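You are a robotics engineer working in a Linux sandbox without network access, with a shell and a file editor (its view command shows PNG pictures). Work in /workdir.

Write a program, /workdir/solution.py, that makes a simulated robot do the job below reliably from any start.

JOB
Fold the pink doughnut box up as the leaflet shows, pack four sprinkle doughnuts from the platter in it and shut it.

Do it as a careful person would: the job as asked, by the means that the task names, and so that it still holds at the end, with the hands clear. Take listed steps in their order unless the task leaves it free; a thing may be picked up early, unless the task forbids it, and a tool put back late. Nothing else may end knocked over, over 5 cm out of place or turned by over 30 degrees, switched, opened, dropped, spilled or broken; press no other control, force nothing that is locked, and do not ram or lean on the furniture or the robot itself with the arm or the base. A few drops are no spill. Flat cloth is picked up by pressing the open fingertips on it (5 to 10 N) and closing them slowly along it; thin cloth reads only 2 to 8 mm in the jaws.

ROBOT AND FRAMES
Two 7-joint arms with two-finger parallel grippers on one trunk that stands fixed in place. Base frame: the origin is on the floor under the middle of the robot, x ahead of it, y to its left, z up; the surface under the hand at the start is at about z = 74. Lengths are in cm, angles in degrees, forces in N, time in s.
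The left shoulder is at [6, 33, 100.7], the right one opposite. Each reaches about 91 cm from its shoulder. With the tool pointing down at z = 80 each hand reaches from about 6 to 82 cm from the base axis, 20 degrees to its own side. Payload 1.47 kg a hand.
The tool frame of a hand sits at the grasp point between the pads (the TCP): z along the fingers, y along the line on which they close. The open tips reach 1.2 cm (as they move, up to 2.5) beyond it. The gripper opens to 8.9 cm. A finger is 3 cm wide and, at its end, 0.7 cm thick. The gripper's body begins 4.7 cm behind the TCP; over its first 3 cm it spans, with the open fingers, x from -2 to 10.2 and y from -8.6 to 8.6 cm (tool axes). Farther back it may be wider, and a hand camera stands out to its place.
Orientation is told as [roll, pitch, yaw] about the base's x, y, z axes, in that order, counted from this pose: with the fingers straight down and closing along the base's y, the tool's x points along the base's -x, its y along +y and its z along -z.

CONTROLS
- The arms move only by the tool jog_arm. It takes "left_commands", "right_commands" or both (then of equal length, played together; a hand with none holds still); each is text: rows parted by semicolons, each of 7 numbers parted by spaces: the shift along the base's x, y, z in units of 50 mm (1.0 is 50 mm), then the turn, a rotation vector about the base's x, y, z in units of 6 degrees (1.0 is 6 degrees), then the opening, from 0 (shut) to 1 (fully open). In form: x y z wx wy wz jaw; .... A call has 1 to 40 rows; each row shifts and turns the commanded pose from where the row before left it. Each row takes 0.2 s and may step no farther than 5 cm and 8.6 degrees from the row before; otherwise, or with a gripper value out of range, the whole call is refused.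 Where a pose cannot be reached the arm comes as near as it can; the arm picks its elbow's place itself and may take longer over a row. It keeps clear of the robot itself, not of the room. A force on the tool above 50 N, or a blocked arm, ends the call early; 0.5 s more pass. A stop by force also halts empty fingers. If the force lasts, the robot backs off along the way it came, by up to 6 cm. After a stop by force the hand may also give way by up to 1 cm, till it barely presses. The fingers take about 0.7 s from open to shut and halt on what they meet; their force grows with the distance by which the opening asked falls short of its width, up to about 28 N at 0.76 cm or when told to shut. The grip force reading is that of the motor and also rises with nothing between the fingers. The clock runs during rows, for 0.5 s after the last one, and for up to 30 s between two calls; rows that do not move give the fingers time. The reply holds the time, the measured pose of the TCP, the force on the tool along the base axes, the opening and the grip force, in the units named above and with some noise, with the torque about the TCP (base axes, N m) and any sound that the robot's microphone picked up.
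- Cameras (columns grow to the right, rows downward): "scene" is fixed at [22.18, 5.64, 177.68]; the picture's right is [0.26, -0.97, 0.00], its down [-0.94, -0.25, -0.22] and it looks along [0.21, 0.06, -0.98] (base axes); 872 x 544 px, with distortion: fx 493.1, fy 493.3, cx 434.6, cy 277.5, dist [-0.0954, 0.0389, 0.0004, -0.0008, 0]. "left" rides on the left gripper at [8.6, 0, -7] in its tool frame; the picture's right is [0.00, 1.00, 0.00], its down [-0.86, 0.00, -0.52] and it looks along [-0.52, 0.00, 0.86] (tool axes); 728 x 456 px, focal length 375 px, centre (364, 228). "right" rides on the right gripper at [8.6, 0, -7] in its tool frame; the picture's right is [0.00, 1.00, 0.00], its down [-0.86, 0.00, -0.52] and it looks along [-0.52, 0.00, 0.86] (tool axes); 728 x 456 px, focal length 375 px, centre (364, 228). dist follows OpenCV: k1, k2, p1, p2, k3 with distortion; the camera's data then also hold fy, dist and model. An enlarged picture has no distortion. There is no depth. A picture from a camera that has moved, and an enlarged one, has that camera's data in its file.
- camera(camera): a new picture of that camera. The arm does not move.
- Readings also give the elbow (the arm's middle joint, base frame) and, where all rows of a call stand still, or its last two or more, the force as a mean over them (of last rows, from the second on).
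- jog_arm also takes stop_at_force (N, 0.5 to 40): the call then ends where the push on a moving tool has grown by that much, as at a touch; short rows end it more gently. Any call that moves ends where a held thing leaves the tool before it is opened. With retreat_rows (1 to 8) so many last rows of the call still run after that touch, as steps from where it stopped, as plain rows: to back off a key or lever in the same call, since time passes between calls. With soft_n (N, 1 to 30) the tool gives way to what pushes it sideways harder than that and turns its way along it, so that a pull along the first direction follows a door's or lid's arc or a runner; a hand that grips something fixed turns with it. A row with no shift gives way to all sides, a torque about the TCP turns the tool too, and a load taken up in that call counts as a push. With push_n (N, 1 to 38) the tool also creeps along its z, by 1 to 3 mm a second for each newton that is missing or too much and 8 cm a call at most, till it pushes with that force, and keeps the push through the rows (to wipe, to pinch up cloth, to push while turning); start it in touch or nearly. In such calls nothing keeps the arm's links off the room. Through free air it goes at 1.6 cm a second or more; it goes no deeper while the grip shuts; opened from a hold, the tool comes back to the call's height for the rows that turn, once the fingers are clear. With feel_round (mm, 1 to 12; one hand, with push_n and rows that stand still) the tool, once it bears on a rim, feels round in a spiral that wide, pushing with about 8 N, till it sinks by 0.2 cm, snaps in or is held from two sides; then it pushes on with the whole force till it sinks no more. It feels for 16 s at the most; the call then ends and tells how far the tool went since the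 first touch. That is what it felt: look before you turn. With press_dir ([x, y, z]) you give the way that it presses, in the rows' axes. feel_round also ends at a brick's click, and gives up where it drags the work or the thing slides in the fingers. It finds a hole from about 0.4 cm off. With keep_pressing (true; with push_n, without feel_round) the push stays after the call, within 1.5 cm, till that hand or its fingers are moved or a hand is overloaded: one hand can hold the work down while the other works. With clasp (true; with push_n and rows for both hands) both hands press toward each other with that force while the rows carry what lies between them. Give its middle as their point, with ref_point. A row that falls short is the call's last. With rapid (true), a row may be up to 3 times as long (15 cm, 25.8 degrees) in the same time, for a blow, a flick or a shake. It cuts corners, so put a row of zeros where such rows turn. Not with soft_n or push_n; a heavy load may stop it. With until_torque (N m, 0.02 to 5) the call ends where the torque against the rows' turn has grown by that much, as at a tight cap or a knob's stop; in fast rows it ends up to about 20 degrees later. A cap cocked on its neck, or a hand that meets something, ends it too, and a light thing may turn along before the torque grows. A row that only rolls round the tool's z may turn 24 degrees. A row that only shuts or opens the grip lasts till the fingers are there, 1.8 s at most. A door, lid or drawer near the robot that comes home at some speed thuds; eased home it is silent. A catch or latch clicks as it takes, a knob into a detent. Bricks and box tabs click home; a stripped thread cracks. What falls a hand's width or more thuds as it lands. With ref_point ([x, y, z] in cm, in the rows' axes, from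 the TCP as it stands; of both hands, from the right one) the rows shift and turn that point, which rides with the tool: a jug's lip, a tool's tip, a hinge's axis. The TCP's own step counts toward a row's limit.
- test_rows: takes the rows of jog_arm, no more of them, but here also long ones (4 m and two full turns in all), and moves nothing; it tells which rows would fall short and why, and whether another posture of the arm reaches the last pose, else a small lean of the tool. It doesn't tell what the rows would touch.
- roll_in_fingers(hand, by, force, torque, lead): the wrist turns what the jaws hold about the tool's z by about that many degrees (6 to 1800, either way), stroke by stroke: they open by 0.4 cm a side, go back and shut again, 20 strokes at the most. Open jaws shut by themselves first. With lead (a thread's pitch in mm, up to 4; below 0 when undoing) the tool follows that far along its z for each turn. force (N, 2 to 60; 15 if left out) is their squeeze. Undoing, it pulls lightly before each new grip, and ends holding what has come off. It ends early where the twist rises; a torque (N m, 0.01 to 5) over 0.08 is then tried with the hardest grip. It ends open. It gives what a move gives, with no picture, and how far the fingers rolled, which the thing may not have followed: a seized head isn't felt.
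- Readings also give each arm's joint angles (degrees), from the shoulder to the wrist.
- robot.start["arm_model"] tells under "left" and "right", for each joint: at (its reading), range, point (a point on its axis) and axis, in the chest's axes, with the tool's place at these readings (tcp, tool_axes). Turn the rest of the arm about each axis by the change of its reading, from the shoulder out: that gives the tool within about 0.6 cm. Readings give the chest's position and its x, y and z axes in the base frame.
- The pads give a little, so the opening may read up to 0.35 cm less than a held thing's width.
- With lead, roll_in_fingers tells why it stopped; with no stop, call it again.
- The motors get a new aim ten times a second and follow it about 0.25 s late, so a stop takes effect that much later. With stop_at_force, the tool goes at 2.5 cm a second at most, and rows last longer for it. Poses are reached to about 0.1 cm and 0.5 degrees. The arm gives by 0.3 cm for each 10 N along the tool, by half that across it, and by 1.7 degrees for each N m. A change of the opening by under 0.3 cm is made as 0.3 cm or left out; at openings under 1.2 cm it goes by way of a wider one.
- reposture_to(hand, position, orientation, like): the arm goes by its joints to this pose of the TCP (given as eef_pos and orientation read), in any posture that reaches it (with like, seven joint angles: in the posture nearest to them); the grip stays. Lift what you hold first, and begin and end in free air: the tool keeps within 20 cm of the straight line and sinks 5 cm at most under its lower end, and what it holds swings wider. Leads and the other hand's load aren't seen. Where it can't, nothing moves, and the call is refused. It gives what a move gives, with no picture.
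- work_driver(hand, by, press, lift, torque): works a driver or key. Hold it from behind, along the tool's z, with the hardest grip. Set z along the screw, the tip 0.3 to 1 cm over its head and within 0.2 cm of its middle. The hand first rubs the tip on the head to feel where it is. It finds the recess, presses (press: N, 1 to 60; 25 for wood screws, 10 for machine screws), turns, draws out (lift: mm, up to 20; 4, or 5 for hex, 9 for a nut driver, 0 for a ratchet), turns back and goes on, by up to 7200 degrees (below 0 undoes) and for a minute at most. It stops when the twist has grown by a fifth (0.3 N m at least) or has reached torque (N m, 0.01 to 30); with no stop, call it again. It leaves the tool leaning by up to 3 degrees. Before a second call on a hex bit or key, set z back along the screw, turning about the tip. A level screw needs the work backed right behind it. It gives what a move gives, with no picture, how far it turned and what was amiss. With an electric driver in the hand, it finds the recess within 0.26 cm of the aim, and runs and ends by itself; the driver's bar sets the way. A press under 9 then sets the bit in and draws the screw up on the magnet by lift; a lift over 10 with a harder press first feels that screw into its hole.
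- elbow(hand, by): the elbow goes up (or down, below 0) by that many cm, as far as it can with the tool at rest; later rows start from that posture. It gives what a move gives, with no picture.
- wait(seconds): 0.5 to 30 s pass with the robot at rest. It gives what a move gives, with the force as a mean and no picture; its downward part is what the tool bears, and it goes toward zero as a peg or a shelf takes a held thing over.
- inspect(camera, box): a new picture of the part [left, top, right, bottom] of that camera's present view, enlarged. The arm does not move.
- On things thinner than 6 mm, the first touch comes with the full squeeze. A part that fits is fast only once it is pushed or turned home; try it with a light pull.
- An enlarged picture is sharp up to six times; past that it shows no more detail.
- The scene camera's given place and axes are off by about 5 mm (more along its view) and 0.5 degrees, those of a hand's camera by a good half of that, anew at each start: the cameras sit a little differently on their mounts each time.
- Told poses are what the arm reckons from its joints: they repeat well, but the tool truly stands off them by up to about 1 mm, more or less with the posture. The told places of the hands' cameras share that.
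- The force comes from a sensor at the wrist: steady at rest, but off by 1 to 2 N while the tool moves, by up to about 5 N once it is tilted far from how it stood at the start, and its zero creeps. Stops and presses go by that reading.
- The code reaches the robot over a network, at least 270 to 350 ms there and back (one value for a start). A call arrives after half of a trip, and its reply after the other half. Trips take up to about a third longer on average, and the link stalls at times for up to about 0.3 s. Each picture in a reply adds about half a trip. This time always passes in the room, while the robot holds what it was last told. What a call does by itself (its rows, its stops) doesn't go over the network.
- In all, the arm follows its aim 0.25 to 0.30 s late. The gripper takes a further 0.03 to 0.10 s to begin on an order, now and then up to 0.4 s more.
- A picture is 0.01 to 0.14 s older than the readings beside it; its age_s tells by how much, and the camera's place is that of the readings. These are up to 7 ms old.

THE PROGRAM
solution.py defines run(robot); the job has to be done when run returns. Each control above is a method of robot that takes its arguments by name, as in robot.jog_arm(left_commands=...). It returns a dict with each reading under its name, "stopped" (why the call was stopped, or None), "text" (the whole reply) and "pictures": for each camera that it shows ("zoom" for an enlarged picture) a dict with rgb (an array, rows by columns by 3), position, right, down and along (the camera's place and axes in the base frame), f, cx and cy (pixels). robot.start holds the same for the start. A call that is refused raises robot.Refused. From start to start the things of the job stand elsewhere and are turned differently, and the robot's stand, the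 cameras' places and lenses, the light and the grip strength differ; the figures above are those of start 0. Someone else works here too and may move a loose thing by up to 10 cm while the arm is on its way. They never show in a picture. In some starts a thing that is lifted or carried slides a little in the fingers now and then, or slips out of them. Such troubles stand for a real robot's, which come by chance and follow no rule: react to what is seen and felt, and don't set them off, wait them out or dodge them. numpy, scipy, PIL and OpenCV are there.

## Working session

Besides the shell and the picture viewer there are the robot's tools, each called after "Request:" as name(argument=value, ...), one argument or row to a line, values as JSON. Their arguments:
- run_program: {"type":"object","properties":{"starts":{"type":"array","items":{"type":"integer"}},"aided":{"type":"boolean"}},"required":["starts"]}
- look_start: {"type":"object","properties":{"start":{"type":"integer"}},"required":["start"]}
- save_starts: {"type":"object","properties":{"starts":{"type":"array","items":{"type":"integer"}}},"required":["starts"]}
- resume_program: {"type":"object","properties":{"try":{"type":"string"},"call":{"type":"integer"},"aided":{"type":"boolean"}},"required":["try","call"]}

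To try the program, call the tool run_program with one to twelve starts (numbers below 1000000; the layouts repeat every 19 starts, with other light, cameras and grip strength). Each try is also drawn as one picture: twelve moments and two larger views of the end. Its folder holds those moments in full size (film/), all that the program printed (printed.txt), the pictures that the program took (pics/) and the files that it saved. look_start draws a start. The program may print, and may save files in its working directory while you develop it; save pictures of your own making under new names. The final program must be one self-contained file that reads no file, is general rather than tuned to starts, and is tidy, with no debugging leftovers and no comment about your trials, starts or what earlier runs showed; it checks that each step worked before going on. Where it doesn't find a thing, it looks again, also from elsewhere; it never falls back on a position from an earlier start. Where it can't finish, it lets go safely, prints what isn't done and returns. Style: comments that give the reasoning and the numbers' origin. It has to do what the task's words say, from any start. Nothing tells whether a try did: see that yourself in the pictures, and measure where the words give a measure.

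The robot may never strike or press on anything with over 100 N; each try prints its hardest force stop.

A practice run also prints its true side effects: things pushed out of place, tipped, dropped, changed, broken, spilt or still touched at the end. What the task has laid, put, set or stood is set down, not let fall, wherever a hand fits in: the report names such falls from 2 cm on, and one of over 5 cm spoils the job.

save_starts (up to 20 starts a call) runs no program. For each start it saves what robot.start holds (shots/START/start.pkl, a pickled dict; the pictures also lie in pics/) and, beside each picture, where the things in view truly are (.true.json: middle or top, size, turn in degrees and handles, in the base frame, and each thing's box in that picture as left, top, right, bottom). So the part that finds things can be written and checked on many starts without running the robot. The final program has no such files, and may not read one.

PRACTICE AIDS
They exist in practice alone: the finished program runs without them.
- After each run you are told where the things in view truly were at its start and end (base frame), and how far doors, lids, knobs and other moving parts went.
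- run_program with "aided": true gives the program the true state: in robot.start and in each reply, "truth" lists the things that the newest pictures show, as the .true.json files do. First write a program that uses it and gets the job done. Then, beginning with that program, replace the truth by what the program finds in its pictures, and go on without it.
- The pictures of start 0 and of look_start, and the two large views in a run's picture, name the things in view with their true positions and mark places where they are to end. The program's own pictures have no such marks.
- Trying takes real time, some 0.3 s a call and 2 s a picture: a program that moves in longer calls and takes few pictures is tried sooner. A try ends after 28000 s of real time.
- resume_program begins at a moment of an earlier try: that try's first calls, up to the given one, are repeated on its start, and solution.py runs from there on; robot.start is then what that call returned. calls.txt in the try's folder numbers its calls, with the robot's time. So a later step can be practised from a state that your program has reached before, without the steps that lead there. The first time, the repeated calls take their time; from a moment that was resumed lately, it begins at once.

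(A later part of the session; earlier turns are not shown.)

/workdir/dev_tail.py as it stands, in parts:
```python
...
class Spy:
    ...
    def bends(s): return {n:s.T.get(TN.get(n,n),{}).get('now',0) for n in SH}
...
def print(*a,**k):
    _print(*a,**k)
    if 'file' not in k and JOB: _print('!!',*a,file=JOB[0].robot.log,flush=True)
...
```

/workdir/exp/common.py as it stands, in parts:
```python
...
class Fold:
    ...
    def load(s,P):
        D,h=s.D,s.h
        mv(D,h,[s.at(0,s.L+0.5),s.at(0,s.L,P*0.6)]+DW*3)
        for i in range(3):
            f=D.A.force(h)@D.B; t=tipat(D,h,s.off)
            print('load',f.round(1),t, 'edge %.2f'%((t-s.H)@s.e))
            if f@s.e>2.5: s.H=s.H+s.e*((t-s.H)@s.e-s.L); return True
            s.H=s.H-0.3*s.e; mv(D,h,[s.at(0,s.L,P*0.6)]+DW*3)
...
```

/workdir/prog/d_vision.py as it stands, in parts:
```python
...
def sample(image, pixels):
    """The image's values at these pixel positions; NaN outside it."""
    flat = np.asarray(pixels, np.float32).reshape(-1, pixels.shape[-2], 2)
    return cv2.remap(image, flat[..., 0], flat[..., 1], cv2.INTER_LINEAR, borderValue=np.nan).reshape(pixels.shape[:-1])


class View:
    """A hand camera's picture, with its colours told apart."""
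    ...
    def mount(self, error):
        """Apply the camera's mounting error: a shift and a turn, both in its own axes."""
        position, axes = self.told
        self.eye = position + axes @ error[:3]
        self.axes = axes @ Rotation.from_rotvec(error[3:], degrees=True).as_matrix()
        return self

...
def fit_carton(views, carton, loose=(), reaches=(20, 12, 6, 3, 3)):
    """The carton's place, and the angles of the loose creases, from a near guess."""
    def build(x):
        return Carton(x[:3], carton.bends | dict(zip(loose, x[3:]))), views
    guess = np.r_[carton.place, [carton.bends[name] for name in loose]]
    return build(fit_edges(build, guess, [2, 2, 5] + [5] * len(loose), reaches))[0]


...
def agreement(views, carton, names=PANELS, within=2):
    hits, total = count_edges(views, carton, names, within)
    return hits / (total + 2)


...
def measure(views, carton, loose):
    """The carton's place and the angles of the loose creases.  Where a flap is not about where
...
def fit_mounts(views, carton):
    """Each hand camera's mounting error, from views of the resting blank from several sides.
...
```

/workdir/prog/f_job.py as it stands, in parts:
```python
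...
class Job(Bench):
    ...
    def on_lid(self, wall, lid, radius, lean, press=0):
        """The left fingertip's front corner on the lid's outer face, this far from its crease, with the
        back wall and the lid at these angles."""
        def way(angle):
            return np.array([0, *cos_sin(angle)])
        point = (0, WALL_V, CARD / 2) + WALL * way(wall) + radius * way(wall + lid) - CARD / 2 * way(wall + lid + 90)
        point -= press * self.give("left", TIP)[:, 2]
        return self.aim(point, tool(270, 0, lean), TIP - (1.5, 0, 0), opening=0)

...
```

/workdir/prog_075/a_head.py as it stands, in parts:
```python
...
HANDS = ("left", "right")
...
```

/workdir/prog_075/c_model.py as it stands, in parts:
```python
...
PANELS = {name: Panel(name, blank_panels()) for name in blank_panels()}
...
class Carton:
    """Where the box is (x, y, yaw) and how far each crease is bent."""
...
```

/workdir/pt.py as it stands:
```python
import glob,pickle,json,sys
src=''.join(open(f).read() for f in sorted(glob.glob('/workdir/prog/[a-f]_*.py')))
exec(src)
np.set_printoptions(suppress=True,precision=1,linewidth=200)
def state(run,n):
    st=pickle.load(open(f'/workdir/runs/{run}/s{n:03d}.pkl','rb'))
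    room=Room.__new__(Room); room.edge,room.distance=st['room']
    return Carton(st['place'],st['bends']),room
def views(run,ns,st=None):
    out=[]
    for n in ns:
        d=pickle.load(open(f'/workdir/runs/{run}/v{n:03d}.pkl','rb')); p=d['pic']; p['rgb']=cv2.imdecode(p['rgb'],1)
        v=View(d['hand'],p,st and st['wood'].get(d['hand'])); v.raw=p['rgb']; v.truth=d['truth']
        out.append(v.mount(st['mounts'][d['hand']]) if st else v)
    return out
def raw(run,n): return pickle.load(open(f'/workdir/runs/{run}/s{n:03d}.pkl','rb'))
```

View /tmp/end.png

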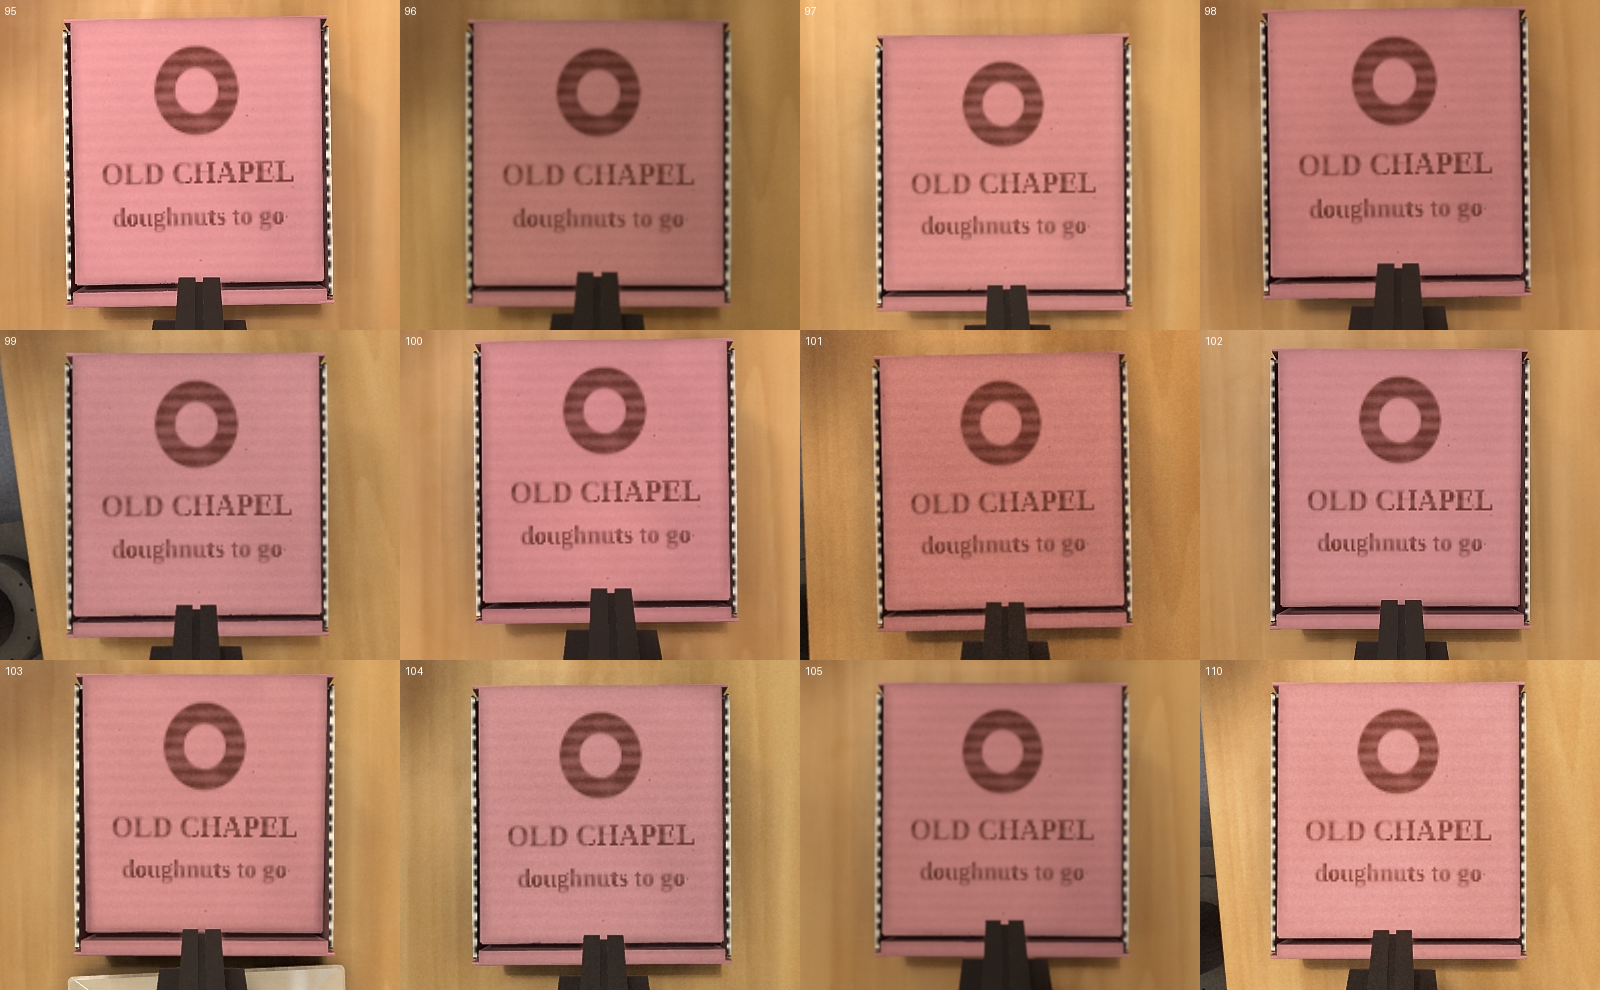

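```bash
cd /workdir && cat > rp.py <<'P'
exec(open('/workdir/pt.py').read())
from PIL import Image
def files(run): return sorted(glob.glob(f'/workdir/runs/{run}/pics/*.png'))
def hand_of(f): return f.split('_')[-1][:-4]
class Replay:
    def __init__(s,run):
        s.fs=[f for f in files(run) if hand_of(f) in HANDS and not f.split('/')[-1].startswith('000')]
        s.wood={}; s.mounts={h:np.zeros(6) for h in HANDS}
        for i in range(4): s.view(i)
        pat=''.join(hand_of(f)[0] for f in s.fs); s.pat=pat
        k=pat.find('lrlllrrr'); vs=[s.view(i) for i in range(k,k+8)]
        e=vs[0].eye,vs[1].eye; d=(e[0]-e[1])[:2]; yaw=np.degrees(np.arctan2(d[1],d[0]))-90
        c=Carton((*(e[1][:2]+d/6),yaw)); s.c0,s.mounts=fit_mounts(vs,fit_carton(vs,c)); s.k=k
    def view(s,i):
        f=s.fs[i]; p=json.load(open(f[:-3]+'json')); p['rgb']=np.array(Image.open(f).convert('RGB')); h=hand_of(f)
        v=View(h,p,s.wood.get(h)); s.wood[h]=v.wood; v.raw=p['rgb']; return v.mount(s.mounts[h])
    def looks(s):
        out=[]
        for i in range(len(s.fs)-1):
            if s.pat[i:i+2]=='lr':
                a,b=(json.load(open(s.fs[j][:-3]+'json')) for j in (i,i+1))
                if a['along'][2]<-.995 and b['along'][2]<-.995 and abs(np.hypot(*np.subtract(a['position'],b['position'])[:2])-24)<1:
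                    d=np.subtract(a['position'],b['position'])[:2]
                    out.append((i,(*(np.array(b['position'][:2])+d/6),np.degrees(np.arctan2(d[1],d[0]))-90)))
        return out
SHUT={n:90. for n in PANELS if n!='floor'}|{'back wall':88,'lid':92,'tuck':87}
P
cat > /tmp/t1.py <<'P'
exec(open('/workdir/rp.py').read())
R=Replay('075_start103'); print(R.k,R.c0.place,{h:m.round(2) for h,m in R.mounts.items()})
for i,pl in R.looks()[-6:]:
    vs=[R.view(i),R.view(i+1)]
    for b in ({}, {'back wall':89,'lid':91}):
        c=measure(vs,Carton(pl,SHUT|b),['back wall','lid','tuck'])
        print(R.fs[i][-12:],c.place,[round(c.bends[n],1) for n in('back wall','lid','tuck')],round(180-c.bends['back wall']-c.bends['lid'],1),round(agreement(vs,c),2),round(agreement(vs,c,['lid']),2))
P
python3 /tmp/t1.py
cat > /tmp/t2.py <<'P'
exec(open('/workdir/rp.py').read())
from PIL import ImageDraw
run,S=sys.argv[1],list(map(int,sys.argv[2:]))
W=Image.new('RGB',(4*330,(len(S)+3)//4*300))
for n,s in enumerate(S):
    R=Replay.__new__(Replay); R.fs=[f for f in files(f'{run}_start{s}') if hand_of(f) in HANDS]; R.pat=''.join(hand_of(f)[0] for f in R.fs)
    i=[i for i,_ in R.looks() if R.pat[i+2:i+3]=='r'][-1]
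    j=[k for k,_ in R.looks() if k>i][0]
    im=Image.open(R.fs[j+1]).crop((199,30,529,330)); ImageDraw.Draw(im).text((5,5),str(s),fill='white'); W.paste(im,(n%4*330,n//4*300))
    print(s,'looks after packing:',len([k for k,_ in R.looks() if k>j]))
W.save('/tmp/in.png')
P
python3 /tmp/t2.py 075 95 96 97 98 99 100 101 102 103 104 105 110
```

```text
10 [44.8 31.  -0.7] {'left': array([-0. , -0.1,  0. ,  0.1,  0.4, -0.5]), 'right': array([-0. ,  0.1, -0.5, -0. , -0.1, -0.1])}
495_left.png [42.8 17.6 -0.3] [np.float64(85.5), np.float64(91.9), np.float64(60.4)] 2.5 0.84 0.5
495_left.png [42.8 17.6 -0.3] [np.float64(85.5), np.float64(91.9), np.float64(60.4)] 2.5 0.84 0.5
507_left.png [42.8 17.7 -0.3] [np.float64(86.2), np.float64(91.5), np.float64(60.3)] 2.3 0.87 0.5
507_left.png [42.8 17.7 -0.2] [np.float64(86.2), np.float64(91.5), np.float64(60.3)] 2.3 0.87 0.5
518_left.png [42.8 17.6 -0.2] [np.float64(86.1), np.float64(91.4), np.float64(60.1)] 2.5 0.85 0.5
518_left.png [42.8 17.6 -0.2] [np.float64(86.1), np.float64(91.4), np.float64(60.1)] 2.5 0.85 0.5
529_left.png [42.8 17.7 -0.4] [np.float64(86.0), np.float64(91.5), np.float64(60.5)] 2.5 0.83 0.5
529_left.png [42.8 17.7 -0.4] [np.float64(86.0), np.float64(91.5), np.float64(60.5)] 2.5 0.83 0.5
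541_left.png [42.8 17.7 -0.4] [np.float64(86.1), np.float64(91.5), np.float64(60.9)] 2.4 0.87 0.5
541_left.png [42.8 17.7 -0.4] [np.float64(86.1), np.float64(91.5), np.float64(60.9)] 2.4 0.87 0.5
552_left.png [42.8 17.6 -0.4] [np.float64(86.1), np.float64(91.5), np.float64(60.3)] 2.4 0.85 0.5
552_left.png [42.8 17.6 -0.4] [np.float64(86.1), np.float64(91.5), np.float64(60.3)] 2.4 0.85 0.5
95 looks after packing: 1
96 looks after packing: 1
97 looks after packing: 1
98 looks after packing: 1
99 looks after packing: 1
100 looks after packing: 1
101 looks after packing: 1
102 looks after packing: 1
103 looks after packing: 6
104 looks after packing: 1
105 looks after packing: 1
110 looks after packing: 1
```

View /tmp/in.png

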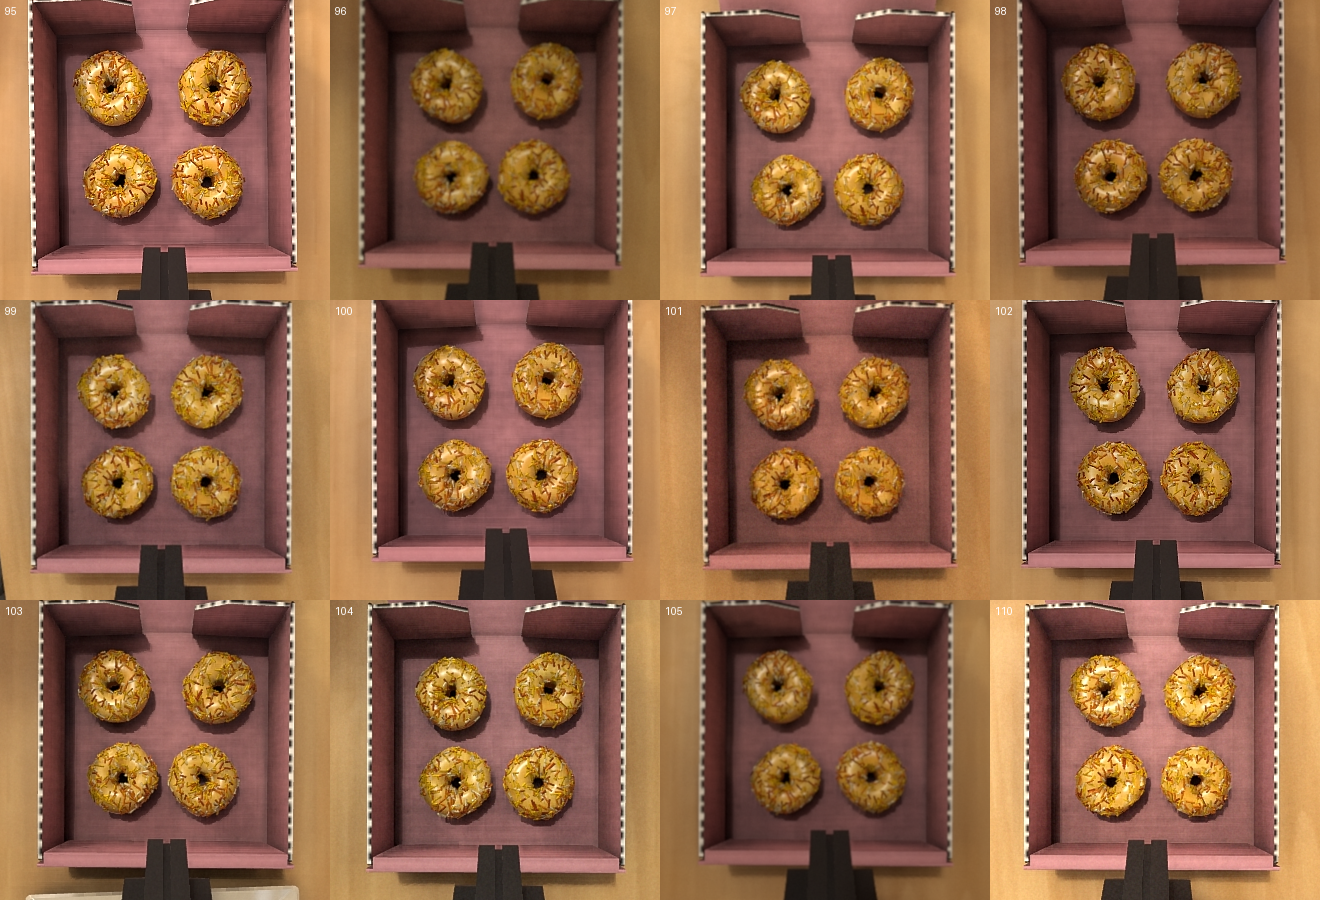

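```bash
cd /workdir; cat > /tmp/t3.py <<'P'
exec(open('/workdir/rp.py').read())
run,S=sys.argv[1],list(map(int,sys.argv[2:]))
for s in S:
    R=Replay.__new__(Replay); R.fs=[f for f in files(f'{run}_start{s}') if hand_of(f) in HANDS]; R.pat=''.join(hand_of(f)[0] for f in R.fs)
    out=[];last=None
    for i,p in R.looks():
        p=np.array(p); n=R.fs[i].split('/')[-1][:3]
        out.append(n+(str(p.round(0).astype(int)) if last is None or np.abs(p-last).max()>1.2 else '')); last=p
    print(s,len(out),' '.join(out))
P
python3 /tmp/t3.py 075 95 98 100 102 103 110
```

```text
95 21 049[49 23 -1] 072 098 123 143 163 178 197 241 269[46 17  1] 289 310 330 347 362 366 387 408 429 450 474
98 22 031[46 17 -2] 055 082[46 17 -1] 108 129 149 164 184 228 239 260 281 296 316 333 349 353 374 395 416 437 461
100 20 031[46 14  0] 055 082 108 129 148 167 212 223 244 265 286 303 318 322 343 364 385 407 431[44 12  0]
102 19 132[47  8 -3] 156 175 194 213 232 275 319[47  5 -2] 340 360 380 397 412 416 437 458 479 499 523
103 27 032[45 31 -1] 056 083 109 129 149 168 187 231 275[43 19  1] 296 316 331 352 368 384 388 409 429 450 471 495 507 518 529 541 552
110 22 031[50 19  1] 055 082 108 129 149 168 187 231 292[50 13 -5] 312 332 347 368 384 399 404 424 445 466 487 511
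```

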